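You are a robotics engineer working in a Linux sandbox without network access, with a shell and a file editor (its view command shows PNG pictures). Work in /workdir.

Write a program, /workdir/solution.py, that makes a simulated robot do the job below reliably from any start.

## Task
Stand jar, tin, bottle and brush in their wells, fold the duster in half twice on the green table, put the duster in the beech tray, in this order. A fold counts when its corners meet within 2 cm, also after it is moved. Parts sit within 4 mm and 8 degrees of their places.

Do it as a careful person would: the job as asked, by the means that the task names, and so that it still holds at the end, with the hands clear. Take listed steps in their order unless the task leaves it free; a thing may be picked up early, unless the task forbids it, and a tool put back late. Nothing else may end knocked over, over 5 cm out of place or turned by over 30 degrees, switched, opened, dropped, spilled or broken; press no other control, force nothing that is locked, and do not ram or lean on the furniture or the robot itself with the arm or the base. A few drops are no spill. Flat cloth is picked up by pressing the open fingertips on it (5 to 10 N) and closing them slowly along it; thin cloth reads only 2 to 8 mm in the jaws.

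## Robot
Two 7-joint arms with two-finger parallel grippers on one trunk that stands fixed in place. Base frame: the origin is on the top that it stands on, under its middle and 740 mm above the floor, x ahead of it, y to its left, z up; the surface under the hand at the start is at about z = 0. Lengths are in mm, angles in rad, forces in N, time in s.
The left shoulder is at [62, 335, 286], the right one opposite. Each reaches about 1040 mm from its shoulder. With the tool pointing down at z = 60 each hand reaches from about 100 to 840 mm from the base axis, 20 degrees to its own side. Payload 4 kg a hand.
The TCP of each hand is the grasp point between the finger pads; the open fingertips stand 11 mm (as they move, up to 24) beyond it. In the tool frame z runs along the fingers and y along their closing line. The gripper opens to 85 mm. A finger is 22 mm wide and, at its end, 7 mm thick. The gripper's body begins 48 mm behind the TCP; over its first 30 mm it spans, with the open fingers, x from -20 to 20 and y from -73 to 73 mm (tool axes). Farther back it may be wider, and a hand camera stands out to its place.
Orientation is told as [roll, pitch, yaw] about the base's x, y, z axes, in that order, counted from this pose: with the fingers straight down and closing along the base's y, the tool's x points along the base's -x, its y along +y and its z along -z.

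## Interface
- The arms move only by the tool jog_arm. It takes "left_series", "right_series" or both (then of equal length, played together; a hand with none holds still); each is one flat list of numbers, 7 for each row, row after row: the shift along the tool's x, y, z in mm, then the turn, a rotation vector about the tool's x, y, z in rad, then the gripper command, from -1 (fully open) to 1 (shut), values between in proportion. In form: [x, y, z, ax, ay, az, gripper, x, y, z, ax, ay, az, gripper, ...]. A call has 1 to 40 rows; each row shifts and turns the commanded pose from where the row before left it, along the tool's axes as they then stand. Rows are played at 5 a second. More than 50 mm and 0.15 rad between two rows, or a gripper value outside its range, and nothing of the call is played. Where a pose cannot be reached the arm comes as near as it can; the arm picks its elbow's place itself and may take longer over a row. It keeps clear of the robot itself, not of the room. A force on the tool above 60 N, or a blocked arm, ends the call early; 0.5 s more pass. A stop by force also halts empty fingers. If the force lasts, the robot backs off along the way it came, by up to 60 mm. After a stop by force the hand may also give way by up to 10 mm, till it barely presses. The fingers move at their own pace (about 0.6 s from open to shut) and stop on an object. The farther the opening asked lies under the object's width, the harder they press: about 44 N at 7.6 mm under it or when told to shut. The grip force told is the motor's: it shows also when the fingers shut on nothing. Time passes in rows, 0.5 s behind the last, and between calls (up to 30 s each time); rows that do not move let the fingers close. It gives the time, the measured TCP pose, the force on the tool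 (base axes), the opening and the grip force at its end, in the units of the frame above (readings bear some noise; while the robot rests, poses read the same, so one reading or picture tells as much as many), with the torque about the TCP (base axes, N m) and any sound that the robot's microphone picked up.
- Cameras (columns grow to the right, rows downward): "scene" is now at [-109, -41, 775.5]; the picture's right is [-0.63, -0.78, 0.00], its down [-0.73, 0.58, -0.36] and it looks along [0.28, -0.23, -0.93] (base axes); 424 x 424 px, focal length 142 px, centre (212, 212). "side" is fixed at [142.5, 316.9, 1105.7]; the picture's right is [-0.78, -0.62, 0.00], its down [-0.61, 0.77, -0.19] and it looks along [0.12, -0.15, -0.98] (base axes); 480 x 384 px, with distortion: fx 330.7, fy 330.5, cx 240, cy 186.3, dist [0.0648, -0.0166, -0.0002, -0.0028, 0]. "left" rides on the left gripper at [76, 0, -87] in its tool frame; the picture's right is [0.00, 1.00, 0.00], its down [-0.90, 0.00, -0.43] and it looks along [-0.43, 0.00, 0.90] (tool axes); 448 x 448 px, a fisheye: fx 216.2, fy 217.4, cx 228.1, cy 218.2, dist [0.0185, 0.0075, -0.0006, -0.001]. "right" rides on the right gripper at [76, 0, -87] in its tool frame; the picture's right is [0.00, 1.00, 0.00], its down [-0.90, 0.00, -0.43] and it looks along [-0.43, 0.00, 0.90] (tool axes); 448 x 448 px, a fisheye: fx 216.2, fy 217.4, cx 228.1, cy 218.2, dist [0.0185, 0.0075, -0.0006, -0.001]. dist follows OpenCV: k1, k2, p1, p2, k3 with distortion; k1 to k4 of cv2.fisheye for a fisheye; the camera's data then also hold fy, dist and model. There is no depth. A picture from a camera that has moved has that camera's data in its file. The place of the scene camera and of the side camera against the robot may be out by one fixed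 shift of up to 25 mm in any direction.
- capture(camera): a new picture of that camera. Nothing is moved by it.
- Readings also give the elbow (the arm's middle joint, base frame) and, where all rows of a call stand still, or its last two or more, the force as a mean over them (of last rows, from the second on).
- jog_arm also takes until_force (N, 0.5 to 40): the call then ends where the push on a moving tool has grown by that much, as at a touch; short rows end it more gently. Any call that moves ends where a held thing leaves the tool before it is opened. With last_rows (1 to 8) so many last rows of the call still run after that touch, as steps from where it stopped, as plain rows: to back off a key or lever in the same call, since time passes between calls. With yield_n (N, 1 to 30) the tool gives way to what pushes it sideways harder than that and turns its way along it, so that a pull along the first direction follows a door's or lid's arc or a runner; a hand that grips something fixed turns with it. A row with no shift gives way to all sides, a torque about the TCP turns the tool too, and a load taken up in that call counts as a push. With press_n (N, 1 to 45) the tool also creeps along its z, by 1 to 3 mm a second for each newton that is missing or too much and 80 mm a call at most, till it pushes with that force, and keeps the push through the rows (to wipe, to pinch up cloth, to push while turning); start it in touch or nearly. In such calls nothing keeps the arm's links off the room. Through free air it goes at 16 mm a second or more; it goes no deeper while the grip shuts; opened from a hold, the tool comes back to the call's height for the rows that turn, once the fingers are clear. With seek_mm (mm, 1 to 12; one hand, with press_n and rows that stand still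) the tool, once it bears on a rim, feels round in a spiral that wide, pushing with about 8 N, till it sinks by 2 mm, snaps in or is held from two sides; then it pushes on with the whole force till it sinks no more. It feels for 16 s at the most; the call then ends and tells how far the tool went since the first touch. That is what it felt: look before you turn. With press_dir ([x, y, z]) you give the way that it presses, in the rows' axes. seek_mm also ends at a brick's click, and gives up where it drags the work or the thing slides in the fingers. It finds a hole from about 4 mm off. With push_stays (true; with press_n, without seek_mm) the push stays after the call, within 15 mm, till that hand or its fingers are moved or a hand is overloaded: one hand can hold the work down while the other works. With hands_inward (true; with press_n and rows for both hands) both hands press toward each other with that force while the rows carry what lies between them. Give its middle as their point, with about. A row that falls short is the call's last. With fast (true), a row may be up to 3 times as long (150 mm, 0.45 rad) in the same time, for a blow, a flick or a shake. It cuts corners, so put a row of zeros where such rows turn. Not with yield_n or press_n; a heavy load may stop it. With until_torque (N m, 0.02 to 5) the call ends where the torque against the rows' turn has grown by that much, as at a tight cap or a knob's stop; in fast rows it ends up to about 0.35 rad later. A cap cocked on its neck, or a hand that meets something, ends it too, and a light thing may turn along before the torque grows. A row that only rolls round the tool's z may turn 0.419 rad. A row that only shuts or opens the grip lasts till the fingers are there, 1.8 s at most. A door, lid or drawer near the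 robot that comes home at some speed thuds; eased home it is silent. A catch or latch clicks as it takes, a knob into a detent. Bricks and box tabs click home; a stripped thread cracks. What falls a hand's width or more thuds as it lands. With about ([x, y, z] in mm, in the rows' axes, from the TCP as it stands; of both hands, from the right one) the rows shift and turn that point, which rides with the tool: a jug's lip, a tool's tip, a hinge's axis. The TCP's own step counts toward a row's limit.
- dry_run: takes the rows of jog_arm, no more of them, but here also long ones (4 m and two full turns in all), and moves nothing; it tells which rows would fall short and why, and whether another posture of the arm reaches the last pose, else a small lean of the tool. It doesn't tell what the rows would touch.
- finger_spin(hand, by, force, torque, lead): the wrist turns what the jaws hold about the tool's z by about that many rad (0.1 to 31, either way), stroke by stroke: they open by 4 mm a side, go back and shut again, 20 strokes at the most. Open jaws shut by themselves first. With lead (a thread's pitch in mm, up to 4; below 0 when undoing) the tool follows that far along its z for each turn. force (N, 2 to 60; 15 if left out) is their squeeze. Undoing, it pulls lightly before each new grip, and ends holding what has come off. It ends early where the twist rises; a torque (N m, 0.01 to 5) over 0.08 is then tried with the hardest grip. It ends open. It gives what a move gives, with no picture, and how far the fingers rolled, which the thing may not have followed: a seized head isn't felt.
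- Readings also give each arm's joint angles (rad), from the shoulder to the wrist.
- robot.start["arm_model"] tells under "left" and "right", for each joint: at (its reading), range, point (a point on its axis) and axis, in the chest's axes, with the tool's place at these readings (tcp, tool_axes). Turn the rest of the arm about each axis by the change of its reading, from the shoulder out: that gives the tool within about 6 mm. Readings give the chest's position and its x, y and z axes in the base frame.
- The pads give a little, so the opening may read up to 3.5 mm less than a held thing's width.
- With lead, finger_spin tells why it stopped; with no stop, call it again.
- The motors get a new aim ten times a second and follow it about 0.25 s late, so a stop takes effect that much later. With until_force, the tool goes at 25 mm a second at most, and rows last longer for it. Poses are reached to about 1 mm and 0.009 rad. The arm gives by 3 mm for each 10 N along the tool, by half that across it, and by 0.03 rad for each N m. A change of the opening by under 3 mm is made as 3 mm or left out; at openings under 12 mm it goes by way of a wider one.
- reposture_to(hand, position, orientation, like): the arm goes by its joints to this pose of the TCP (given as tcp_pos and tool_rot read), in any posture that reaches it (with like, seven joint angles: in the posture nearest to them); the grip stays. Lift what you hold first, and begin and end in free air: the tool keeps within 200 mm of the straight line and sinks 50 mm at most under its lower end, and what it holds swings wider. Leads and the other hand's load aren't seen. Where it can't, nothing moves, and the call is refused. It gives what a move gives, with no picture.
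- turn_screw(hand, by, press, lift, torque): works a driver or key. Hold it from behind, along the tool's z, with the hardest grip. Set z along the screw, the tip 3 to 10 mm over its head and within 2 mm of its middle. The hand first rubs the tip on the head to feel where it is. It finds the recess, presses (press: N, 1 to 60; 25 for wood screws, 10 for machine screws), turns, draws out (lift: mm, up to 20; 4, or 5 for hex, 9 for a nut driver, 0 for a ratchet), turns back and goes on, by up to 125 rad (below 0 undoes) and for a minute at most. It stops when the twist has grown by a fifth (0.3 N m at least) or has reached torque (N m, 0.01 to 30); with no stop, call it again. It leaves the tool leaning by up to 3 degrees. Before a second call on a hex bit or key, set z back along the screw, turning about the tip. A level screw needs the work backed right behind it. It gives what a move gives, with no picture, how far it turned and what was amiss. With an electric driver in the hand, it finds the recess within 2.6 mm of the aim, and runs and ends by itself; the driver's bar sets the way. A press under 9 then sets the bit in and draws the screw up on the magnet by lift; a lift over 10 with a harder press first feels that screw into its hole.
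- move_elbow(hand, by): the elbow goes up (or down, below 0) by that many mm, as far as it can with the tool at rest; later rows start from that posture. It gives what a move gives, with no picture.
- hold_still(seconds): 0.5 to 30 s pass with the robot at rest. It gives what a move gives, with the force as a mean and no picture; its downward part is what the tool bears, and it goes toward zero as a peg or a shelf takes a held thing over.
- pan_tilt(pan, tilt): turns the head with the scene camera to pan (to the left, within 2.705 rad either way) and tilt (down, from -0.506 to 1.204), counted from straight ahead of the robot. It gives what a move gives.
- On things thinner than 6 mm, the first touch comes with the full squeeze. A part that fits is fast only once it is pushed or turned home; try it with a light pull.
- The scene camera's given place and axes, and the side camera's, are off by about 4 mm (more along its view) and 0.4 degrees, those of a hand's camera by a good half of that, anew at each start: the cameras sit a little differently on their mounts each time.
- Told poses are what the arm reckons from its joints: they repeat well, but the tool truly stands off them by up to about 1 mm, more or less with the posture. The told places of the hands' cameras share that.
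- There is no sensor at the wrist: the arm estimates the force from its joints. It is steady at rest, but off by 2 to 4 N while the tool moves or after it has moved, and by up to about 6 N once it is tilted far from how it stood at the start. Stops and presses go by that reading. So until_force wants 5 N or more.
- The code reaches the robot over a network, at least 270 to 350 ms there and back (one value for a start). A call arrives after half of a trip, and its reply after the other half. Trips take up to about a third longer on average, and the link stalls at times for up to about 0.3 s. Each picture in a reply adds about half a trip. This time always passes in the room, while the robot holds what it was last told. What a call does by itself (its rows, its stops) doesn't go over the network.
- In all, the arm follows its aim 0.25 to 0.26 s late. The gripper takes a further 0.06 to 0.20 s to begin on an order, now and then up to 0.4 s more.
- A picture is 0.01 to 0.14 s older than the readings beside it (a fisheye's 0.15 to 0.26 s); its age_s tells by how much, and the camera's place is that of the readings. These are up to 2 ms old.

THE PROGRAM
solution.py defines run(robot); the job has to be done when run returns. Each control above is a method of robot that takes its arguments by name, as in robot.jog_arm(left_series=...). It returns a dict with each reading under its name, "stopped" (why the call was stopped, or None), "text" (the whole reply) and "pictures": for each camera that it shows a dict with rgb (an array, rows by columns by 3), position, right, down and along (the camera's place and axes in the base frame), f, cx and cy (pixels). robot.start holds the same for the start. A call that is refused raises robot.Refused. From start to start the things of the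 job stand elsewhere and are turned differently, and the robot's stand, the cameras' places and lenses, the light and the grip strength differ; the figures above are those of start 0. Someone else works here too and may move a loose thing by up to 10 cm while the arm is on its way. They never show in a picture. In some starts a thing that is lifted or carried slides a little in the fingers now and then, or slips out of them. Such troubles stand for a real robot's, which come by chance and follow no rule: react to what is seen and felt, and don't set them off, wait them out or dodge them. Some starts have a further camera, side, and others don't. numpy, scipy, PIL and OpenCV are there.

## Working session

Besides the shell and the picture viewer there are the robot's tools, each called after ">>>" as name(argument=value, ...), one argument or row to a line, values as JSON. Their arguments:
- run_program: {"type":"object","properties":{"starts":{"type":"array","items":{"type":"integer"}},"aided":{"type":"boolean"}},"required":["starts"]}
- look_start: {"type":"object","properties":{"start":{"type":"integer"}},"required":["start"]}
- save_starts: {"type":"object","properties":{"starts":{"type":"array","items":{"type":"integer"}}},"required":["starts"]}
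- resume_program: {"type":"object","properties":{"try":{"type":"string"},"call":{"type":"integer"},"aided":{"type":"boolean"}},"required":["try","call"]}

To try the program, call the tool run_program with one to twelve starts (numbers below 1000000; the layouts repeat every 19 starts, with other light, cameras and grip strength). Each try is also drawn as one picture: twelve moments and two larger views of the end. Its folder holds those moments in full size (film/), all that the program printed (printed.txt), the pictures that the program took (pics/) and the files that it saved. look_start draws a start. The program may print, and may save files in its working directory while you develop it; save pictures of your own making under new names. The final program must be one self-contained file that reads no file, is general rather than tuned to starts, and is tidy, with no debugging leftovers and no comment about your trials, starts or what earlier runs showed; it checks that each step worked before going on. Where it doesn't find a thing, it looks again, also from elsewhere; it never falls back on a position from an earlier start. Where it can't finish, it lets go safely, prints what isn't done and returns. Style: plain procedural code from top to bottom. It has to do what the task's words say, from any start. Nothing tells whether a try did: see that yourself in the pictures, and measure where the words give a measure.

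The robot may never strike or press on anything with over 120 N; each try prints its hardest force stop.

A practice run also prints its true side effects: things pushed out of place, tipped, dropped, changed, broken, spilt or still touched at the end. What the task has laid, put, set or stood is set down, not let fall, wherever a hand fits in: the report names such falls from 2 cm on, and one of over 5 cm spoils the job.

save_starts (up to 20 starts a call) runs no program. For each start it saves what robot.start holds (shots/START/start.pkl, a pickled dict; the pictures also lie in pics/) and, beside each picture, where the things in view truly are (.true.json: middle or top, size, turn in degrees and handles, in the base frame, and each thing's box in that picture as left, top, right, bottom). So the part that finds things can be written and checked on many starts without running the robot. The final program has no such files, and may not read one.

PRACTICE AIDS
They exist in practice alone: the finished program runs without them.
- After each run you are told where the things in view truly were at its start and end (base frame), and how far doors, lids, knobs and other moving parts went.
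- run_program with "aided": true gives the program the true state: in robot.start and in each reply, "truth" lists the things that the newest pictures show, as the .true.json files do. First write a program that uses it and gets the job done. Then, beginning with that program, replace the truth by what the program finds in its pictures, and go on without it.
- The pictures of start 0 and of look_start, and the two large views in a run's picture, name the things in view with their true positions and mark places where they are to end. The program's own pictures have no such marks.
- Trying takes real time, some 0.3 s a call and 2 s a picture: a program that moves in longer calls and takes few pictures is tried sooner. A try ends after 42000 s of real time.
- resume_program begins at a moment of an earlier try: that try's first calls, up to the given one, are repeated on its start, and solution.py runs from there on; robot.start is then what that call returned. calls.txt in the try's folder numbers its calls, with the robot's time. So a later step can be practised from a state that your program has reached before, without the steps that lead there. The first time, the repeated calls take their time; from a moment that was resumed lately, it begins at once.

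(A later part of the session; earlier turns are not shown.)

```bash
cd /workdir; cat src/c_motion.py src/d_vision.py
```

```text
# ---------------------------------------------------------------- motion

def note(reply):
    """Keep the readings of a reply."""
    arm["readings"] = reply
    for hand in HANDS:
        axes = Rotation.from_euler("xyz", reply[hand + "_tool_rot"]).as_matrix() @ TOOL_DOWN
        arm[hand, "pose"] = np.array(reply[hand + "_tcp_pos"], float), axes
    return reply


def pose_of(hand):
    return arm[hand, "pose"]


def aim_of(hand):
    """The pose from which the next row counts: it differs from the true one while the hand presses."""
    return arm.get((hand, "aim"), pose_of(hand))


def opening_of(hand):
    return arm["readings"][hand + "_opening"]


def shifted(pose, shift):
    return pose[0] + shift, pose[1]


def rows_along(paths, openings, step):
    """Cut the hands' paths into rows of equal number."""
    rows = {hand: [] for hand in paths}
    now = {hand: aim_of(hand) + (arm[hand, "opening"],) for hand in paths}
    for index in range(len(next(iter(paths.values())))):
        goal = {hand: tuple(paths[hand][index]) + (openings[hand][index],) for hand in paths}
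        turns = {hand: turn_between(now[hand][1], goal[hand][1]) for hand in paths}
        count = max(max(1, math.ceil(norm(goal[hand][0] - now[hand][0]) / step), math.ceil(norm(turns[hand]) / 0.14))
                    for hand in paths)
        for hand in paths:
            for part in range(count):
                axes = now[hand][1] @ turn(turns[hand] * part / count)
                opening = now[hand][2] + (goal[hand][2] - now[hand][2]) * (part + 1) / count
                rows[hand].append([*((goal[hand][0] - now[hand][0]) / count @ axes), *(turns[hand] / count),
                                   np.clip(1 - opening / 42.5, -1, 1)])
        now = goal
    return rows


def jog(paths, openings=None, step=45.0, pressing=False, **options):
    """Take the hands through their lists of poses together. Tells whether they got to the end."""
    if openings is None:
        openings = {hand: [arm[hand, "opening"]] * len(paths[hand]) for hand in paths}
    rows = rows_along(paths, openings, step)
    arrived = True
    for first in range(0, len(next(iter(rows.values()))), 40):
        series = {hand + "_series": [float(v) for row in rows[hand][first:first + 40] for v in row] for hand in rows}
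        reply = note(arm["robot"].jog_arm(**series, **options))
        for hand in rows:
            arm[hand, "opening"] = 42.5 * (1 - series[hand + "_series"][-1])
            arm.pop((hand, "aim"), None)
        if reply["stopped"] or "out of reach" in reply["text"]:
            arrived = False
            break
    if arrived and pressing:
        for hand in paths:
            arm[hand, "aim"] = tuple(paths[hand][-1])
    return arrived


def move(hand, *poses, opening=None, **options):
    """Take one hand through these poses in straight lines."""
    opening = arm[hand, "opening"] if opening is None else opening
    arm[hand, "opening"] = opening
    return jog({hand: poses}, **options)


def set_opening(hand, opening, rows=1):
    """Open or shut a hand where it stands."""
    return move(hand, *[aim_of(hand)] * rows, opening=opening)


def to_polar(hand, pose):
    """A pose as seen from the arm's foot: bearing, radius, height, lean outward and sideways, spin."""
    offset = at_height(pose[0] - SHOULDER[hand])
    bearing, lean = angle_of(offset), lean_of(pose[1])
    return np.array([bearing, norm(offset), pose[0][2], lean @ heading(bearing), lean @ across(heading(bearing)),
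                     wrap(facing_of(pose[1]) - bearing)])


def from_polar(hand, polar):
    bearing, radius, height, outward, sideways, spin = np.moveaxis(np.asarray(polar, float), -1, 0)
    way = heading(bearing)
    lean = way * outward[..., None] + across(way) * sideways[..., None]
    return at_height(SHOULDER[hand] + way * radius[..., None], height), tool_axes(bearing + spin, lean)


def polar_ends(hand, goal):
    """The present pose and the goal in polar terms, with the spins counted as the wrist joint counts them."""
    start, end = to_polar(hand, aim_of(hand)), to_polar(hand, goal)
    present = -SIDE[hand] * arm["readings"][hand + "_joint angles"][6]
    start[5] = present + wrap(start[5] - present)
    wrist_bearing = angle_of(elbow_and_wrist(hand, goal)[1] - SHOULDER[hand])
    wanted = wrap(facing_of(goal[1]) - wrist_bearing)
    end[5] = wanted + wrap(end[5] - wanted)
    return start, end


def polar_path(hand, stations):
    """Poses along curves round the arm's foot through these polar stations."""
    polars = []
    for a, b in zip(stations, stations[1:]):
        positions, axes = from_polar(hand, np.linspace(a, b, 11))
        length = max(norm(np.diff(positions, axis=0)).max() / 44,
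                     max(norm(turn_between(p, q)) for p, q in zip(axes, axes[1:])) / 0.135)
        polars += list(np.linspace(a, b, 1 + max(1, math.ceil(10 * length)))[1:])
    return from_polar(hand, np.array(polars))


def way_to(hand, goal, opening, lowest):
    """Poses along a low way to the goal that keeps the hand, and what it holds, clear of everything."""
    start, end = polar_ends(hand, goal)
    hull = np.concatenate([hand_hull(arm[hand, "opening"] if opening is None else opening), arm[hand, "load"]])
    ways = []
    for floor in (lowest, lowest + 25, lowest + 50, lowest + 80, lowest + 120):
        first, last = (np.r_[s[:2], max(s[2], floor), s[3:]] for s in (start, end))
        for radius, rise in ((None, 0), (300, 0), (400, 0), (520, 0), (300, 120), (400, 120), (520, 120)):
            between = [first + (last - first) * s for s in (0.2, 0.8) if radius]
            stations = [first, *(np.r_[s[0], radius, s[2] + rise, s[3:]] for s in between), last]
            path = polar_path(hand, [first] + stations)
            points = in_base(path, hull)
            cost = np.max(strain(hand, path) + tight(room_gap(hand, path), 15, 60)
                          + tight(arm_gap(hand, path, pose_of(OTHER[hand])), 25, 80)
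                          + 3 * tight(np.minimum(things_gap(points), points[..., 2].min(-1)), 5, 16))
            ways.append((max(cost, 0.4) + 0.2 * bool(radius) + floor / 1000, stations))
            if cost < 0.4:
                break
    stations = min(ways, key=lambda way: way[0])[1]
    return zip(*polar_path(hand, [start] + [s for s in stations if norm(s - start) > 0 and norm(s - end) > 0] + [end]))


def travel(hand, goal, opening=None, lowest=150.0, step=45.0):
    """Swing a hand to a pose. If a joint is at its end, sort the joints out and go on."""
    for attempt in range(3):
        if attempt or wrist_is_flipped(hand):
            sort_joints(hand)
        if move(hand, *way_to(hand, goal, opening, lowest), opening=opening, step=step):
            raise_elbow(hand, 130)
            return
        if arm["readings"]["stopped"]:
            raise Trouble(f"the {hand} hand was stopped on its way: {arm['readings']['stopped']}")
    raise Trouble(f"the {hand} hand cannot get there")


def wrist_is_flipped(hand):
    twist, bend = arm["readings"][hand + "_joint angles"][4:6]
    return abs(twist) > 2.1 and bend < -0.3


def sort_joints(hand):
    """Bring the arm back to its usual posture, at a high pose with the wrist nearly straight, where that takes little room."""
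    present = to_polar(hand, pose_of(hand))
    polars = np.array([[present[0] + swing, radius, 300, -lean, 0, np.clip(present[5], -1, 1)]
                       for swing in (0, -0.4, 0.4, -0.8, 0.8) for radius in range(380, 601, 20) for lean in np.arange(0.3, 1.2, 0.05)])
    poses = from_polar(hand, polars)
    costs = (strain(hand, poses) + tight(room_gap(hand, poses), 60, 150) + 4 * np.abs(joint_angles(hand, poses)[:, 5] - 0.25)
             + tight(arm_gap(hand, poses, pose_of(OTHER[hand])), 60, 150) + 0.2 * np.abs(polars[:, 0] - present[0]))
    pose = from_polar(hand, polars[np.argmin(costs)])
    move(hand, *way_to(hand, pose, None, 250.0))
    print("sort", hand, arm["readings"][hand + "_joint angles"])  # DEBUG
    reposture(hand, pose)
    print("sorted", hand, arm["readings"][hand + "_joint angles"])  # DEBUG


def raise_elbow(hand, slack):
    """Bring the elbow back up if it has swung aside by more than `slack`."""
    stray = elbow_and_wrist(hand, pose_of(hand))[0] - arm["readings"][hand + "_elbow"]
    if norm(stray) > slack and stray[2] > 6:
        note(arm["robot"].move_elbow(hand=hand, by=float(stray[2])))


def reposture(hand, goal):
    """Go to a pose in free air by the joints, ending with the elbow up."""
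    angles = Rotation.from_matrix(goal[1] @ TOOL_DOWN).as_euler("xyz")
    try:
        note(arm["robot"].reposture_to(hand=hand, position=goal[0].tolist(), orientation=angles.tolist(),
                                       like=joint_angles(hand, goal).tolist()))
    except arm["robot"].Refused as refusal:
        raise Trouble(f"the {hand} hand cannot get there: {refusal}") from refusal
    arm.pop((hand, "aim"), None)


def choose_parks():
    """Give each arm a high pose on its own side that is out of the other's way."""
    scene["park"] = {}
    for hand in HANDS:
        bearings = SIDE[hand] * np.arange(1.6, -0.1, -0.1)
        poses = from_polar(hand, [[bearing, 300, 330, 0, 0, 0] for bearing in bearings])
        gaps = room_gap(hand, poses)
        best = int(np.argmax(gaps >= min(100, gaps.max())))
        scene["park"][hand] = poses[0][best], poses[1][best]


def park(hand):
    if norm(pose_of(hand)[0] - scene["park"][hand][0]) > 20:
        travel(hand, scene["park"][hand])
        raise_elbow(hand, 70)


def go(hand, goal, **options):
    """Travel to a pose with the other arm parked."""
    park(OTHER[hand])
    travel(hand, goal, **options)


# ---------------------------------------------------------------- cameras

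# The felt's red, green and blue against its green, as logarithms.
FELT_COLOUR = np.array([-0.245, 0.0, -0.175])


def project(view, points):
    """The pixels (column, row) of points of the base frame."""
    x, y, z = np.moveaxis((np.asarray(points, float) - view["position"]) @ view["axes"], -1, 0)
    if view.get("model") == "fisheye":
        radius = np.hypot(x, y) + 1e-9
        angle = np.arctan2(radius, z)
        scale = angle * np.polyval([*view["dist"][::-1], 1], np.minimum(angle, 1.5) ** 2) / radius
    else:
        scale = 1 / np.maximum(z, 1e-3)
    return np.stack([view["f"] * x * scale + view["cx"], view.get("fy", view["f"]) * y * scale + view["cy"]], -1)


def sample(image, pixels):
    """The image's values at these pixels; 0 outside it."""
    flat = np.clip(pixels, -9, 9999).reshape(-1, 2).astype(np.float32)
    padded = np.zeros(((len(flat) // 1024 + 1) * 1024, 2), np.float32)
    padded[:len(flat)] = flat
    values = cv2.remap(image, padded.reshape(-1, 1024, 2), None, cv2.INTER_LINEAR)
    return values.reshape(len(padded), *image.shape[2:])[:len(flat)].reshape(pixels.shape[:-1] + image.shape[2:])


def make_view(picture, camera):
    """A picture with its camera's data, and a mask of the part that the robot does not hide."""
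    view = dict(picture, camera=camera, position=np.array(picture["position"], float),
                axes=Rotation.from_matrix(np.stack([picture[k] for k in ("right", "down", "along")], 1)).as_matrix(),
                rgb=np.asarray(picture["rgb"])[..., :3].astype(np.float32))
    rows, columns = view["rgb"].shape[:2]
    free = np.zeros((rows, columns), np.uint8)
    free[2:-2, 2:-2] = 1
    if camera in HANDS:
        row, column = np.mgrid[:rows, :columns]
        free[np.hypot(row - view["cy"], column - view["cx"]) > 1.1 * view["f"]] = 0
        low, aside = (row - view["cy"]) / view["f"], np.abs(column - view["cx"]) / view["f"]
        between_fingers = (aside < opening_of(camera) / 270 - 0.02) & (low < 0.5)
        free[(low > 0.07 + 0.6 * np.maximum(aside - 0.55, 0)) & ~between_fingers] = 0
        view["tool"] = pose_of(camera)[1]
        view["position"] += view["tool"] @ scene.get((camera, "mount"), np.zeros(3))
    balls = [(ball[:3], ball[3]) for ball in MAST if camera in HANDS]
    for hand in HANDS:
        balls += list(zip(*arm_balls(hand, pose_of(hand))))[:9 if hand == camera else None]
    for middle, radius in balls:
        way = middle - view["position"]
        if way @ view["axes"][:, 2] > 1.5 * radius:
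            rim = circle_edges(middle, unit(way), 1.15 * radius)[:, 0]
            cv2.fillConvexPoly(free, np.clip(project(view, rim), -3000, 3000).astype(np.int32), 0)
    view["free"] = free.astype(np.float32)
    if "table" in scene:
        balance_colours(view)
    view.update(colours_of(view["rgb"]))
    return view


def balance_colours(view):
    """Take the camera's colour cast out of a view, going by the felt."""
    points = grid(scene["table"][0], 750, 10).reshape(-1, 3)
    points = points[(box_distance(points, scene["table"]) < -50) & (unit(points - view["position"])[:, 2] < -0.6)]
    pixels = project(view, points)
    logs = np.log(sample(view["rgb"], pixels[sample(view["free"], pixels) > 0.9]) + 6)
    casts = logs - logs[:, 1:2] - FELT_COLOUR
    casts = casts[norm(casts) < 0.25]
    if len(casts) > 400:
        scene[view["camera"], "cast"] = np.median(casts, 0)
    view["rgb"] = np.maximum((view["rgb"] + 6) * np.exp(-scene.get((view["camera"], "cast"), 0.0)) - 6, 0).astype(np.float32)


def capture(camera):
    return make_view(arm["robot"].capture(camera=camera)["pictures"][camera], camera)


def above(value, limit, softness):
    """A soft step from 0 to 1 where the value passes the limit."""
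    return 0.5 + 0.5 * np.tanh((value - limit) / softness)


def colours_of(rgb):
    """For each colour that matters here, how surely (0 to 1) each pixel shows it."""
    red, light, blue = np.moveaxis(np.log(rgb + 6), -1, 0)
    red, blue = red - light, blue - light
    plain = above(red, -0.09, 0.04) * above(-red, -0.2, 0.06) * above(blue, -0.33, 0.08) * above(-blue, -0.1, 0.05)
    return {"felt": above(-red, 0.14, 0.07) * above(-blue, -0.05, 0.06) * above(blue - red, -0.1, 0.1),
            "wood": above(red, 0.04, 0.07) * above(red - blue, 0.25, 0.1),
            "blue": above(blue, 0.1, 0.06) * above(blue - red, 0.25, 0.1),
            "red": above(red, 0.5, 0.15) * above(red + blue, 0.4, 0.15),
            "yellow": above(-blue - 1.6 * red, 0.22, 0.1) * above(red, -0.06, 0.04) * above(light, 4.3, 0.2),
            "amber": above(red, 0.3, 0.1) * above(-red - blue, -0.45, 0.15) * above(-light, -4.9, 0.2),
            "pale": plain * above(light, 4.65, 0.15),
            "black": plain * above(-light, -4.7, 0.15),
            "dark": above(-light, -4.45, 0.2)}


def look_at(target, distance, hands=HANDS, slant=0.0, side=None, spin=None):
    """Take a picture with a hand's camera this far from the target.

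    As nearly as the arm can, it looks down at this slant, from this side, with the hand spun this far.
    """
    facings, leans, sides = (a.ravel() for a in np.meshgrid(np.arange(20) * np.pi / 10, [0.0, 0.1, 0.2, 0.35, 0.55, 0.75],
                                                            np.arange(12) * np.pi / 6))
    best = None
    for hand in hands:
        bearing = angle_of(target - SHOULDER[hand])
        axes = tool_axes(bearing + facings, leans[:, None] * heading(bearing + sides))
        poses = target - axes[..., 2] * distance - axes @ CAMERA_AT, axes
        points, spins = in_base(poses, np.concatenate([hand_hull(85), arm[hand, "load"]])), wrap(facings)
        costs = (3 * pose_cost(hand, poses) + np.abs(leans - slant)
                 + tight(np.minimum(things_gap(points), points[..., 2].min(-1)), 15, 30)
                 + 0.03 * np.abs(spins - to_polar(hand, pose_of(hand))[5]) + norm(poses[0] - pose_of(hand)[0]) / 5000
                 + (0.1 * spins ** 2 if spin is None else 0.5 * np.abs(spins - spin))
                 + (0 if side is None else 0.2 * np.abs(wrap(bearing + sides - side))))
        index = np.argmin(costs)
        if best is None or costs[index] < best[0]:
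            best = costs[index], hand, (poses[0][index], axes[index])
    cost, hand, pose = best
    if cost > 4:
        raise Trouble("no camera can be brought there")
    go(hand, pose, opening=None if len(arm[hand, "load"]) else 85.0)
    return capture(hand)


def grid(middle, half, step, z=0.0):
    """Points of a level square; the first index runs along x, the second along y."""
    steps = np.arange(-half, half + step / 2, step)
    return at_height(np.stack(np.meshgrid(middle[0] + steps, middle[1] + steps, indexing="ij"), -1), z)


def seen_from_above(views, points, *colours, spread=0):
    """How surely these points show each colour, as a mean over the views that see them; 0 where none does."""
    total, weights = 0.0, 0.0
    for view in views:
        pixels, way = project(view, points), points - view["position"]
        weight = sample(view["free"], pixels) * (view["f"] * unit(way)[..., 2] / norm(way)) ** 4
        images = [ndimage.maximum_filter(view[colour], 1 + 2 * spread) for colour in colours]
        total, weights = total + np.array([sample(image, pixels) for image in images]) * weight, weights + weight
    return total / (weights + 1e-6)


def inside(along, beside, length, width, step=4.0):
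    """1 inside a rectangle and 0 outside it, with a soft edge."""
    return (np.clip((length / 2 - np.abs(along)) / step + 0.5, 0, 1)
            * np.clip((width / 2 - np.abs(beside)) / step + 0.5, 0, 1))


def best_match(maps, points, areas, reach, angles, allowed=True):
    """Slide and turn a pattern, one area for each map, to where the maps' means over the areas are greatest."""
    step = points[1, 0, 0] - points[0, 0, 0]
    offsets = grid((0, 0), step * math.ceil(reach / step), step)
    best = (-np.inf, None, None)
    for angle in angles:
        kernels = areas(offsets @ heading(angle), offsets @ across(heading(angle)))
        score = sum(cv2.filter2D(values.astype(np.float32), -1, (kernel / kernel.sum()).astype(np.float32),
                                 borderType=cv2.BORDER_CONSTANT) for values, kernel in zip(maps, kernels)) / len(maps)
        score = np.where(allowed, score, -1)
        index = np.unravel_index(np.argmax(score), score.shape)
        if score[index] > best[0]:
            best = float(score[index]), points[index], float(angle)
    return best


def circle_edges(middle, axis, radius):
    """Points round a circle, and its direction at each."""
    first = unit(np.cross(axis, [0.3, 0.5, 0.8]))
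    angles = np.linspace(0, 2 * np.pi, int(1.5 * radius) + 8, endpoint=False)[:, None]
    spokes = np.cos(angles) * first + np.sin(angles) * np.cross(axis, first)
    return np.stack([middle + radius * spokes, np.cross(axis, spokes)], 1)


def box_edges(box, z):
    """Points round a level rectangle, and its direction at each."""
    middle, angle, length, width = box
    edges = []
    for quarter, (long, wide) in enumerate([(length, width), (width, length)] * 2):
        way = heading(angle + quarter * np.pi / 2)
        edges += [(at_height(middle, z) + way * s + across(way) * wide / 2, way) for s in np.arange(2 - long / 2, long / 2, 4)]
    return np.array(edges)


def snap(view, edges, pivot, reach, swing=0.0, rise=False):
    """Shift a thing's edges, and turn them about the pivot, until they lie on steps of colour.

    Gives the mean contrast across the edges, the shift and the turn.
    """
    edges = edges[sample(view["free"], project(view, edges[:, 0])) > 0.9]
    if len(edges) < 12:
        return 0.0, np.zeros(3), 0.0
    rays = edges[:, 0] - view["position"]
    sideways = unit(np.cross(edges[:, 1], rays)) * norm(rays)[:, None] / view["f"]
    sides = edges[:, 0] - pivot + np.array([sideways, -sideways])
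    image = cv2.GaussianBlur(np.sqrt(view["rgb"]), (0, 0), 0.6)

    def contrast(shifts, angle):
        values = sample(image, project(view, sides @ turn(UP * angle).T + pivot + shifts[:, None, None]))
        return np.log1p(norm(values[:, 0] - values[:, 1])).mean(-1)

    shifts = grid((0, 0), reach, 1.0).reshape(-1, 3)
    angles = np.linspace(-swing, swing, 1 + 2 * math.ceil(swing * norm(sides).max() / 2))
    table = np.array([contrast(shifts, angle) for angle in angles])
    row, column = np.unravel_index(np.argmax(table), table.shape)
    start, scale = np.r_[shifts[column], angles[row]], np.array([1, 1, 2.0 * rise, 0.01 * (swing > 0)])
    fit = minimize(lambda p: -contrast((start + p * scale)[None, :3], start[3] + p[3] * scale[3])[0], np.zeros(4),
                   method="Nelder-Mead", options=dict(initial_simplex=np.eye(5, 4), xatol=0.03, fatol=1e-4))
    found = start + fit.x * scale
    return -fit.fun, found[:3], found[3]
```

```bash
cd /workdir; cat src/e_survey.py
```

```text
# ---------------------------------------------------------------- the table and what stands on it

TABLE_SIZE, TABLE_BORDER = (1400.0, 800.0), 25.0
HOLDER_SIZE, HOLDER_TOP, WELL_FLOOR = (205.0, 68.0), 28.0, 8.0
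BOARD_SIZE, BOARD_TOP = (210.0, 100.0), 8.0
TRAY_SIZE, TRAY_TOP, TRAY_FLOOR = (205.0, 205.0), 26.0, 4.0

# The four things from foot to top, as bands: (height at its start, at its end, radius at its start, at its end, colour).
BANDS = {"jar": [(0, 41, 23, 23, "pale"), (41, 54, 22, 22, "black")],
         "tin": [(0, 19, 19, 19, "yellow"), (19, 43, 19, 19, "pale"), (43, 60, 19, 19, "yellow"), (60, 69, 18, 18, "pale")],
         "bottle": [(0, 18, 15, 15, "amber"), (18, 46, 15, 15, "pale"), (46, 56, 15, 15, "amber"),
                    (56, 68, 15, 8, "amber"), (68, 84, 9, 9, "black")],
         "brush": [(0, 52, 11, 11, "red"), (52, 63, 9, 9, None), (63, 84, 9, 12, "pale"), (84, 90, 12, 10, "pale")]}
RADIUS = {name: bands[0][2] for name, bands in BANDS.items()}
HEIGHT = {name: bands[-1][1] for name, bands in BANDS.items()}
WELL_AT = {"jar": -69.9, "tin": -14.7, "bottle": 33.8, "brush": 77.2}


def find_table(views, angles):
    """Fit the table's felt into the views."""
    length, width = np.array(TABLE_SIZE) - 2 * TABLE_BORDER
    points = grid((0, 0), 1300, 10)
    felt, wood = seen_from_above(views, points, "felt", "wood")
    score, middle, angle = best_match([felt - wood], points, lambda a, b: [inside(a, b, length, width, 10)], 790, angles)
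    if score < 0.3:
        raise Trouble("the green table is not in view")
    scene["table"] = middle, angle, *TABLE_SIZE


def keep_box(name, match, size, height, least):
    score, middle, angle = match
    if score < least:
        raise Trouble(f"the {name} is not in view")
    scene["solids"][name] = (at_height(middle), angle, *size), height


def move_holder(middle, angle):
    """Note the holder's place, and that of the things in it."""
    filled = [name for name in BANDS if in_well(name)]
    scene["solids"]["holder"] = (at_height(middle), angle, *HOLDER_SIZE), HOLDER_TOP
    for name in filled:
        keep_item(name, well_of(name), UP)


def find_holder(views, middle, half):
    """Find the holder: a wooden bar with four dark wells, with felt round it."""
    def areas(along, beside):
        wells = sum(np.clip((RADIUS[name] - np.hypot(along - at, beside)) / 3 + 0.5, 0, 1) for name, at in WELL_AT.items())
        top = inside(along, beside, *HOLDER_SIZE)
        return top - wells, wells, inside(along, beside, *np.add(HOLDER_SIZE, 30)) - top

    points = grid(middle, half, 3, HOLDER_TOP)
    felt, wood, dark = seen_from_above(views, points, "felt", "wood", "dark")
    filled = any(in_well(name) for name in BANDS)
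    angles = scene["solids"]["holder"][0][1] + np.radians(np.arange(-40, 41, 4)) if filled else np.radians(np.arange(0, 360, 4))
    score, middle, angle = best_match([wood * (1 - dark), dark * (1 - felt), felt], points, areas, 130, angles)
    if score < (0.4 if filled else 0.5):
        raise Trouble("the holder is not in view")
    move_holder(middle, angle)


def find_board(views, middle, half):
    """Find the board: a pale top with a narrow wooden rim."""
    def areas(along, beside):
        top, whole = inside(along, beside, *np.subtract(BOARD_SIZE, 10)), inside(along, beside, *BOARD_SIZE)
        return top, whole - top, inside(along, beside, *np.add(BOARD_SIZE, 24)) - whole

    points = grid(middle, half, 3, BOARD_TOP)
    felt, wood, pale = seen_from_above(views, points, "felt", "wood", "pale")
    match = best_match([pale - felt, wood, felt], points, areas, 135, np.radians(np.arange(0, 180, 3)))
    keep_box("board", match, BOARD_SIZE, BOARD_TOP, 0.4)


def find_tray(views, middle, half):
    """Find the tray: a square of light wood with felt, the duster or the table's border round it."""
    def areas(along, beside):
        whole = inside(along, beside, *TRAY_SIZE)
        return whole, inside(along, beside, *np.add(TRAY_SIZE, 24)) - whole

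    points = grid(middle, half, 3, TRAY_TOP - 6)
    felt, wood, pale, dark, blue = seen_from_above(views, points, "felt", "wood", "pale", "dark", "blue")
    depth = -box_distance(points, scene["table"])
    maps = np.minimum(wood + pale, 1) * (1 - dark) - felt, np.where(depth < TABLE_BORDER + 10, 0.7, np.minimum(felt + blue, 1))
    match = best_match(maps, points, areas, 165, np.radians(np.arange(0, 90, 2)), depth > 70)
    keep_box("tray", match, TRAY_SIZE, TRAY_TOP, 0.55)


def largest_part(mask):
    labels, count = ndimage.label(mask)
    return labels == 1 + np.argmax(np.bincount(labels.ravel(), minlength=count + 2)[1:])


def find_duster(views, middle, half):
    """Find the box that holds the duster: the largest blue patch on the table."""
    points = grid(middle, half, 5, 15)
    blue = (seen_from_above(views, points, "blue")[0] > 0.5) & (box_distance(points, scene["table"]) < 0)
    blue = largest_part(ndimage.binary_closing(blue & (feet_gap(points) > 5), iterations=3))
    if blue.sum() < 200:
        raise Trouble("the duster is not in view")
    centre, size, degrees = cv2.minAreaRect(points[blue][:, :2].astype(np.float32))
    scene["solids"]["duster"] = (at_height(centre), math.radians(degrees), *size), 80.0


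def well_of(name):
    middle, angle = scene["solids"]["holder"][0][:2]
    return at_height(middle + heading(angle) * WELL_AT[name], WELL_FLOOR)


def fit_holder(view, reach=8.0, rise=False):
    """Fit the holder's rim and its empty wells to a close view. Gives the contrast, the middle of its top and its angle."""
    box = scene["solids"]["holder"][0]
    edges = [circle_edges(at_height(well_of(name), HOLDER_TOP), UP, RADIUS[name] + 1) for name in BANDS if not in_well(name)]
    middle = at_height(box[0], HOLDER_TOP)
    contrast, shift, angle = snap(view, np.concatenate(edges + [box_edges(box, HOLDER_TOP)]), middle, reach, reach / 130, rise)
    return contrast, middle + shift, box[1] + angle


def ground(points, margin=0.0):
    """The height of what a thing would rest on at these points, leaving the wells aside."""
    under = [box_distance(points, scene["solids"][name][0]) < margin for name in ("holder", "board", "tray")]
    return np.select(under, [HOLDER_TOP, BOARD_TOP, TRAY_FLOOR], 0.0)


def lying_foot(name, middles, axis):
    """The middle of the thing's foot when it lies along the axis with its middle over these points."""
    under = [ground(middles + axis * s * HEIGHT[name]) for s in (-0.35, 0, 0.35)]
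    return at_height(middles, np.maximum(under[1], (under[0] + under[2]) / 2) + RADIUS[name]) - axis * HEIGHT[name] / 2


def in_well(name):
    return name in scene and scene[name][1][2] > 0.9 and norm((scene[name][0] - well_of(name))[:2]) < 7


def keep_item(name, foot, axis):
    """Note where a thing stands or lies: the middle of its foot, and the way to its top."""
    scene[name] = foot, axis
    width, lying = 2 * RADIUS[name], axis[2] < 0.5
    box = foot + axis * HEIGHT[name] / 2, angle_of(axis), HEIGHT[name] if lying else width, width
    scene["solids"][name] = box, foot[2] + (RADIUS[name] if lying else HEIGHT[name])


def item_scores(name, views, feet, axis):
    """How well (0 to 1) the views show the thing's colours on it and not beside it, were its foot at these places."""
    bands = [band for band in BANDS[name] if band[4]]
    totals, weights = ({band[4]: 0.0 for band in bands} for _ in range(2))
    top, top_radius = feet + axis * HEIGHT[name], bands[-1][3]
    for view in views:
        way = view["position"] - (feet + top) / 2
        along = unit(way) @ axis
        toward = unit(unit(way) - axis * along[:, None])
        side = np.cross(axis, toward)
        spokes = np.array([toward + side, toward * 1.4, toward - side]) / 1.4
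        beyond = top + 7 * axis - toward * (top_radius + 5) * along[:, None]
        patches = [([top + spokes * top_radius * s for s in (-0.7, 0.7)],
                    [beyond, top + side * (top_radius + 6), top - side * (top_radius + 6)],
                    bands[-1][4], np.maximum(along, 0) ** 2)]
        for low, high, wide, narrow, colour in bands:
            on = [feet + axis * (low + (high - low) * s) + spokes * (wide + (narrow - wide) * s) for s in (0.25, 0.75)]
            off = [feet + axis * (low + high) / 2 + side * (wide + 6) * s for s in (-1, 1)] + [beyond] * (high == HEIGHT[name])
            patches.append((on, off, colour, (1 - along ** 2) * (high - low) / 20))
        for on, off, colour, size in patches:
            on = np.concatenate(on)
            pixels = project(view, on)
            weight = sample(view["free"], pixels) * size * (400 / norm(way)) ** 4
            weight *= (on[..., 2] > HOLDER_TOP) | (box_distance(on, scene["solids"]["holder"][0]) > 0)
            spill = sample(view[colour], project(view, off)).mean(0)
            totals[colour] += np.sum(sample(view[colour], pixels) * weight, 0) * (1 - 0.6 * spill)
            weights[colour] += np.sum(weight, 0)
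    return np.prod([totals[colour] / (weights[colour] + 0.2) + 0.01 for colour in totals], 0) ** (1 / len(totals))


def find_item(name, views, middle, half):
    """Find one of the four things, standing or lying."""
    points = grid(middle, half, 4).reshape(-1, 3)
    points = points[(box_distance(points, scene["table"]) < 10) & (feet_gap(points) > 15)]
    for other in BANDS:
        if other != name and other in scene:
            points = points[box_distance(points, scene["solids"][other][0]) > 0]
    feet = at_height(points, np.where(norm((points - well_of(name))[:, :2]) < 12, WELL_FLOOR, ground(points, 6.0)))
    scores = item_scores(name, views, feet, UP)
    best = scores.max(), feet[np.argmax(scores)], UP
    middles = feet + UP * RADIUS[name]
    likely = np.prod(seen_from_above(views, middles, *{band[4] for band in BANDS[name] if band[4]}, spread=7), 0)
    middles = middles[np.argsort(-likely)[:600]]
    for axis in heading(np.radians(np.arange(0, 360, 10))):
        feet = lying_foot(name, middles, axis)
        scores = item_scores(name, views, feet, axis)
        if scores.max() > best[0]:
            best = scores.max(), feet[np.argmax(scores)], axis
    if best[0] < 0.3:
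        raise Trouble(f"the {name} is not in view")
    keep_item(name, *best[1:])
    return best[0]


def fit_item(name, view, reach=8.0):
    """Fit the thing's outline and bands to a close view. Gives the contrast, its foot and its axis."""
    foot, axis = scene[name]
    heights, radii = np.array([[band[:2], band[2:4]] for band in BANDS[name]], float).transpose(1, 0, 2).reshape(2, -1)
    middle = foot + axis * HEIGHT[name] / 2
    edges = [circle_edges(foot + axis * z, axis, r) for z, r in sorted(set(zip(heights, radii)))]
    side = np.cross(axis, unit(middle - view["position"]))
    if norm(side) > 0.35:
        edges += [[(foot + axis * z + sign * unit(side) * np.interp(z, heights, radii), axis)
                   for z in np.arange(2, HEIGHT[name], 3)] for sign in (-1, 1)]
    edges = np.concatenate(edges)
    sight = edges[:, :1] + unit(view["position"] - edges[:, :1]) * np.arange(2, 100, 2)[:, None] - foot
    hidden = norm(np.cross(sight, axis)) < np.interp(sight @ axis, heights, radii, left=0, right=0) - 0.3
    sunk = (edges[:, 0, 2] < HOLDER_TOP) & (box_distance(edges[:, 0], scene["solids"]["holder"][0]) < 0)
    contrast, shift, angle = snap(view, edges[~hidden.any(1) & ~sunk], middle, reach, 0.25 * (axis[2] < 0.5))
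    axis = turn(UP * angle) @ axis
    return contrast, middle + shift - axis * HEIGHT[name] / 2, axis


def sweep_table():
    """Pictures of all of the table that the hands can reach."""
    views = []
    for hand in HANDS:
        outermost = to_polar(hand, scene["park"][hand])[0]
        for bearing in np.linspace(-SIDE[hand] * 0.9, min(1.3, abs(outermost)) * SIDE[hand], 3):
            pose = from_polar(hand, [bearing, 370, 400, -0.15, 0, 0])
            if box_distance(pose[0], scene["table"]) < 60:
                go(hand, pose, opening=85.0)
                views.append(capture(hand))
    return views


def survey():
    """Find everything on the table."""
    views = sweep_table()
    find_table(views, scene["table"][1] + np.radians(np.arange(-3, 3.1, 0.75)))
    middle = scene["table"][0]
    for find in (find_holder, find_board, find_tray, find_duster):
        find(views, middle, 750)
    board = scene["solids"]["board"][0][0]
    for hand in HANDS[::-1]:
        views.append(look_at(board + UP * 30, 320, slant=0.55, side=angle_of(SHOULDER[hand] - board)))
    loose = [name for name in ("tin", "brush", "jar", "bottle") if not in_well(name)]
    for name in loose:
        scene.pop(name, None)
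    for name in loose:
        find_item(name, views, middle, 750)
        scene[name, "views"] = views


def begin(robot):
    """Take in the state at the start and bring both arms to their parks."""
    arm.clear()
    scene.clear()
    arm["robot"], scene["solids"] = robot, {}
    note(robot.start)
    for hand in HANDS:
        arm[hand, "opening"], arm[hand, "load"] = 85.0, NO_LOAD
    views = [make_view(picture, camera) for camera, picture in robot.start["pictures"].items() if camera != "side"]
    find_table(views, np.radians(np.arange(0, 180, 1.5)))
    choose_parks()
    for hand in sorted(HANDS, key=lambda h: -SIDE[h] * pose_of(h)[0][1]):
        reposture(hand, scene["park"][hand])
```

```bash
cd /workdir; cat src/f_items.py
```

```text
# ---------------------------------------------------------------- jar, tin, bottle and brush

UPRIGHT = turn(np.arange(24)[:, None] * np.pi / 12 * UP)


def look_at_holder(hand, spin=None):
    """Look straight down on the holder and fit it. Gives the view, the middle of its top and its angle."""
    for _ in range(3):
        middle = at_height(scene["solids"]["holder"][0][0], HOLDER_TOP)
        view = look_at(middle, 240, [hand], spin=spin)
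        contrast, found, angle = fit_holder(view, rise=True)
        print("holder", round(contrast, 2), (found - middle).round(1))  # DEBUG
        if contrast > 0.9 and abs(found[2] - HOLDER_TOP) < 12:
            move_holder(found, angle)
            return view, found, angle
        find_holder([view], middle, 270)
    raise Trouble("the holder cannot be made out")


def calibrate(hand):
    """Find how the hand's camera sits on its mount, from two opposite views of the holder."""
    if (hand, "mount") in scene:
        return
    looks = [look_at_holder(hand, spin) for spin in (-1.4, 1.4)]
    terms = [np.c_[view["tool"], -np.eye(3, 2)] for view, _, _ in looks] + [0.05 * np.eye(3, 5)]
    targets = [UP * HOLDER_TOP - found for _, found, _ in looks] + [np.zeros(3)]
    solution = np.linalg.lstsq(np.concatenate(terms), np.concatenate(targets), rcond=None)[0]
    print("mount", hand, solution.round(1))  # DEBUG
    if norm(solution[:3]) > 12:
        raise Trouble("the two views of the holder do not agree")
    scene[hand, "mount"] = solution[:3]
    move_holder(solution[3:], looks[0][2] + wrap(looks[1][2] - looks[0][2]) / 2)


def item_hull(name, grip):
    """Points round the thing in the tool's frame, when it is held with this grip."""
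    points = [circle_edges(UP * z, UP, RADIUS[name])[::3, 0] for z in (0, HEIGHT[name] / 2, HEIGHT[name])]
    return (np.concatenate(points) - grip[0]) @ grip[1]


def lying_frames(axes, sign):
    """The frames of a lying thing: x up or down, z toward its top."""
    return np.stack([sign * UP + 0 * axes, sign * np.cross(axes, UP), axes], -1)


def grips_of(name, leans):
    """Ways to take the thing as it is: the tool's pose in the thing's own frame, the frames it may count in, a cost."""
    axis, radius = scene[name][1], RADIUS[name]
    if axis[2] > 0.5:
        return [(tip_pose(UP * (27 + 11 * abs(pitch)), tool_axes(0.0, (pitch, 0, 0)), 2 * radius), UPRIGHT, 2 * abs(pitch))
                for pitch in (0.0, -0.2, 0.2, -0.4, 0.4)]
    return [(tip_pose(np.array([-sign * (radius - spare - 11 * math.sin(abs(lean))), 0, 0.43 * HEIGHT[name]]),
                      tool_axes(0.0, (sign * (np.pi / 2 - lean), 0, 0)), 2 * radius),
             lying_frames(axis[None], sign), 0.3 * abs(lean - np.mean(leans)) + (spare - 3) / 10)
            for sign in (-1, 1) for lean in leans for spare in (3, 8, 11) if spare + 5 * abs(lean) < radius]


def grip_pose(foot, frames, grip):
    return foot + frames @ grip[0], frames @ grip[1]


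def grip_cost(hand, name, poses, opening):
    """How hard it is to stand at these poses round the thing with the fingers this far open."""
    points = in_base(poses, hand_hull(opening))
    spin = wrap(facing_of(poses[1]) - angle_of(poses[0] - SHOULDER[hand]))
    return (pose_cost(hand, poses) + tight(things_gap(points, (name, "board", "holder")), 3, 16) + 0.02 * spin ** 2
            + tight(things_gap(points, set(scene["solids"]) - {"board", "holder"}), 0.5, 3)
            + tight(points[..., 16:, 2].min(-1), 5, 15))


def free_spots(name):
    """Places on the felt with room round them, from which a hand can take the thing on to its well."""
    spots = grid(scene[name][0], 400, 40).reshape(-1, 3)
    spots = spots[(things_gap(spots[:, None], (name,)) > 80) & (ground(spots) == 0)
                  & (box_distance(spots, scene["table"]) < -90) & (feet_gap(spots) > 110)]
    costs = []
    for hand in HANDS:
        ends = np.concatenate([spots, well_of(name)[None]]) + UP * 50
        cost = pose_cost(hand, (ends, tool_axes(angle_of(ends - SHOULDER[hand]))))
        costs.append(cost[:-1] + cost[-1])
    costs = np.min(costs, 0) + norm(spots - scene[name][0]) / 1500
    return [(spots[index], costs[index]) for index in np.argsort(costs)[:25]]


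def plan_move(name, hands, goals, lying=False):
    """The easiest way to take the thing and stand or lay it on one of the goals (place, cost)."""
    best = {"cost": np.inf}
    for hand in hands:
        for grip, frames, extra in grips_of(name, np.arange(-0.4, 0.41, 0.2) if lying else np.arange(0.4, 1.11, 0.1)):
            takes = grip_pose(scene[name][0], frames, grip)
            take_costs = grip_cost(hand, name, takes, 2 * RADIUS[name] + 22) + extra + 0.1 * ((hand, "mount") not in scene)
            take = np.argmin(take_costs)
            for place, place_cost in goals:
                if take_costs[take] + place_cost >= best["cost"]:
                    break
                foot, ends = place, UPRIGHT
                if lying:
                    axis = across(unit(at_height(place - SHOULDER[hand]))) * SIDE[hand]
                    foot, ends = lying_foot(name, place, axis), lying_frames(axis[None], frames[0, 2, 0])
                put_costs = grip_cost(hand, name, grip_pose(foot, ends, grip), 2 * RADIUS[name] + 14)
                if take_costs[take] + place_cost + put_costs.min() < best["cost"]:
                    best = dict(cost=take_costs[take] + place_cost + put_costs.min(), hand=hand, grip=grip, foot=foot,
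                                take=(takes[0][take], takes[1][take]), frame=ends[np.argmin(put_costs)])
    return best


def well_cost(name):
    """How hard the standing thing's well is to get at, with the best hand and grip."""
    return min(extra + grip_cost(hand, name, grip_pose(well_of(name), frames, grip), 2 * RADIUS[name] + 14).min()
               for hand in HANDS for grip, frames, extra in grips_of(name, ()))


def plan_for(name, hands=HANDS):
    """Into the well if that can be done; else upright onto the felt; else laid so that it can be set upright next."""
    standing = scene[name][1][2] > 0.5
    plans = [dict(plan_move(name, hands, [(well_of(name), 0.0)]), to_well=True)] if standing else []
    if not standing or plans[0]["cost"] > 1:
        detour = 1 + well_cost(name) if standing else 0
        plans.append(plan_move(name, hands, [(spot, cost + detour) for spot, cost in free_spots(name)]))
    if not standing and plans[0]["cost"] > 1.2:
        plans.append(plan_move(name, hands, [(spot, cost + 1) for spot, cost in free_spots(name)], lying=True))
    return min(plans, key=lambda option: option["cost"])


def nudge_item(name, hand):
    """Push a lying thing along its axis, with shut fingers, until there is room round it."""
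    foot, axis = scene[name]
    middle, options = foot + axis * HEIGHT[name] / 2, []
    for way, aside, length in itertools.product((axis, -axis), (-5, 0, 5), range(30, 181, 15)):
        first = at_height(middle - way * (HEIGHT[name] / 2 + 18) + across(way) * aside, BOARD_TOP + 4)
        tips = first + way * np.linspace(0, length + 18, 10)[:, None]
        end = middle + way * (length + np.linspace(-0.5, 0.5, 5)[:, None] * HEIGHT[name])
        room = min(things_gap(at_height(end, HOLDER_TOP / 2), (name,)), feet_gap(end).min() - 60, -box_distance(end, scene["table"]).max())
        for quarter in range(4):
            poses = tip_pose(tips, tool_axes(np.full(len(tips), angle_of(way) + quarter * np.pi / 2)), 8.0)
            cost = grip_cost(hand, name, poses, 8.0).max() + tight(room - RADIUS[name], 15, 30) + length / 300 + abs(aside) / 50
            options.append((cost, list(zip(*poses))))
    cost, poses = min(options, key=lambda option: option[0])
    print("nudge", name, round(cost, 2), poses[0][0].round(), poses[-1][0].round())  # DEBUG
    if cost > 4 or axis[2] > 0.5:
        raise Trouble(f"no hand can get at the {name}")
    go(hand, shifted(poses[0], UP * 90), opening=8.0)
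    if move(hand, poses[0], until_force=8):
        move(hand, poses[-1], until_force=8)
    move(hand, shifted(pose_of(hand), UP * 110))
    scene["surveyed"] = False


def look_at_item(name, hand):
    """Look straight down on the thing and note exactly where it is."""
    foot, axis = scene[name]
    middle = foot + axis * HEIGHT[name] / 2
    view = look_at(at_height(middle, scene["solids"][name][1]), 210, [hand])
    score = find_item(name, scene[name, "views"] + [view], middle, 24)
    contrast, foot, axis = fit_item(name, view)
    print("top", name, round(score, 2), round(contrast, 2), (foot + axis * HEIGHT[name] / 2).round(1), axis.round(2))  # DEBUG
    if contrast < 0.4:
        raise Trouble(f"the {name} is not where it was")
    keep_item(name, foot, axis)


def pick_item(name, plan):
    """Take the thing, after a last look at it from between the fingers."""
    hand, take, width = plan["hand"], plan["take"], 2 * RADIUS[name]
    standing = scene[name][1][2] > 0.5
    go(hand, shifted(take, -take[1][:, 2] * (HEIGHT[name] - 10 if standing else 60)), opening=min(width + 36, 85.0))
    view = capture(hand)
    contrast, foot, axis = fit_item(name, view)
    score = item_scores(name, [view], foot[None], axis)[0]
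    print("near", name, round(score, 2), round(contrast, 2), (foot - scene[name][0]).round(1))  # DEBUG
    if contrast + score < (1.1 if standing else 0.7) or norm(np.cross(foot - scene[name][0], axis)) > 6.5:
        raise Trouble(f"the {name} is not where it was")
    if not move(hand, take, opening=width + 22, until_force=8):
        if norm(pose_of(hand)[0] - take[0]) > 7:
            raise Trouble(f"the fingers met something on their way to the {name}")
        move(hand, shifted(pose_of(hand), UP * 2))
    set_opening(hand, width - 8, 3)
    print("held", name, opening_of(hand), arm["readings"][hand + "_finger_force"])  # DEBUG
    if abs(opening_of(hand) - width + 1) > 4:
        raise Trouble(f"the {name} is not in the fingers")
    arm[hand, "load"] = item_hull(name, plan["grip"])
    del scene["solids"][name], scene[name]


def check_hold(name, hand):
    if opening_of(hand) < 2 * RADIUS[name] - 5.5:
        raise Trouble(f"the {name} has slipped out of the fingers")


def foot_height(plan):
    """How high the foot of the held thing is."""
    position, axes = pose_of(plan["hand"])
    return (position - axes @ plan["grip"][1].T @ plan["grip"][0])[2]


def release_item(name, hand, foot, axis):
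    """Let go of the thing and rise clear of it."""
    set_opening(hand, 2 * RADIUS[name] + 14, 2)
    arm[hand, "load"] = NO_LOAD
    keep_item(name, foot, axis)
    move(hand, shifted(pose_of(hand), UP * HEIGHT[name]))


def set_on_felt(name, plan):
    hand, put = plan["hand"], grip_pose(plan["foot"], plan["frame"], plan["grip"])
    go(hand, shifted(put, UP * 25), lowest=put[0][2] + 25)
    check_hold(name, hand)
    move(hand, shifted(put, -UP * 6), until_force=5)
    print("stood", round(foot_height(plan), 1))  # DEBUG
    release_item(name, hand, plan["foot"], plan["frame"][:, 2])


def stand_in_well(name, plan):
    """Lower the held thing into its well, feeling for the well if it meets the rim."""
    hand = plan["hand"]
    for attempt in range(4):
        if attempt:
            look_at_holder(hand)
        frames = turn(UP * scene["solids"]["holder"][0][1]) @ UPRIGHT
        puts = grip_pose(well_of(name), frames, plan["grip"])
        inward = unit(at_height(scene["solids"]["holder"][0][0] - well_of(name)))
        frame = frames[np.argmin(grip_cost(hand, name, puts, 2 * RADIUS[name] + 14) - 0.15 * frames[..., 0] @ inward)]
        over = shifted(grip_pose(well_of(name), frame, plan["grip"]), UP * 42)
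        go(hand, over, lowest=over[0][2])
        check_hold(name, hand)
        contrast, middle, _ = fit_holder(capture(hand), 4.0)
        shift = norm((middle - scene["solids"]["holder"][0][0])[:2])
        print("over", name, round(contrast, 2), (middle - scene["solids"]["holder"][0][0]).round(1))  # DEBUG
        if contrast < 0.6 or shift > 3:
            continue
        move(hand, shifted(over, -UP * 48), until_force=7)
        height = foot_height(plan)
        print("down", round(height, 1), arm["readings"][hand + "_contact_force"])  # DEBUG
        if height > HOLDER_TOP - 5:
            move(hand, *[pose_of(hand)] * 3, press_n=10, seek_mm=5, press_dir=(-UP @ pose_of(hand)[1]).tolist())
            print("seek", round(foot_height(plan), 1), arm["readings"][hand + "_contact_force"])  # DEBUG
        elif height > WELL_FLOOR + 2:
            move(hand, shifted(pose_of(hand), UP * (WELL_FLOOR - 4 - height)), until_force=10)
        check_hold(name, hand)
        if foot_height(plan) < max(HOLDER_TOP - 10, height - 12):
            release_item(name, hand, well_of(name), UP)
            return
        move(hand, over)
    raise Trouble(f"the {name} does not go into its well")


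def check_well(name, hand):
    """Look whether the thing stands in its well."""
    view = look_at_holder(hand)[0]
    contrast, foot, _ = fit_item(name, view)
    print("well", name, round(contrast, 2), (foot - well_of(name)).round(1))  # DEBUG
    if contrast < 0.4 or norm(foot - well_of(name)) > 6.5:
        del scene[name]
        raise Trouble(f"the {name} is not seen in its well")


def move_item(name):
    """Take the thing one step on: into its well, upright onto the felt, or out of a tight place."""
    hand = plan_for(name)["hand"]
    calibrate(hand)
    look_at_item(name, hand)
    plan = plan_for(name, [hand])
    print("plan", name, hand, round(plan["cost"], 2), plan.get("to_well"), lean_of(plan["take"][1]).round(2))  # DEBUG
    if plan["cost"] > 4:
        nudge_item(name, hand)
    elif plan.get("to_well"):
        pick_item(name, plan)
        stand_in_well(name, plan)
        check_well(name, hand)
    else:
        pick_item(name, plan)
        set_on_felt(name, plan)
        scene[name, "views"] = [look_at(scene["solids"][name][0][0], 280, [hand], slant=0.55)]


def free_hands():
    """Set down what the hands hold, open them and lift them clear."""
    for hand in HANDS:
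        if arm[hand, "opening"] < 50 and opening_of(hand) > 0.5:
            if len(arm[hand, "load"]) and opening_of(hand) > arm[hand, "opening"] + 2.5:
                points = in_base(pose_of(hand), np.concatenate([arm[hand, "load"], hand_hull(60)]))
                shifts = grid((0, 0), 160, 20).reshape(-1, 3)
                lowered = points - UP * points[:, 2].min() + shifts[:, None]
                clear = (things_gap(lowered) > 10) & (box_distance(lowered[:, 0], scene["table"]) < -50)
                move(hand, shifted(pose_of(hand), UP * max(0, 110 - points[:, 2].min())))
                move(hand, shifted(pose_of(hand), shifts[np.argmin(norm(shifts) + 1000 * ~clear)]))
            move(hand, shifted(pose_of(hand), -UP * max(pose_of(hand)[0][2] - 24, 0)), until_force=6)
        arm[hand, "load"] = NO_LOAD
        if arm[hand, "opening"] < 85:
            set_opening(hand, min(opening_of(hand) + 20, 85.0), 2)
        if pose_of(hand)[0][2] < 150:
            move(hand, (at_height(pose_of(hand)[0], 160), pose_of(hand)[1]))


def stand_in_wells():
    """Stand the four things in their wells, in their order."""
    failures = 0
    for _ in range(24):
        try:
            if not scene.get("surveyed"):
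                survey()
                scene["surveyed"] = True
            waiting = [name for name in BANDS if not in_well(name)]
            if not waiting:
                return
            move_item(waiting[0])
        except Trouble as trouble:
            failures, scene["surveyed"] = failures + 1, False
            print(f"Looking again: {trouble}.")
            free_hands()
            if failures > 8:
                break
    raise Trouble("not all four things could be stood in their wells")
```

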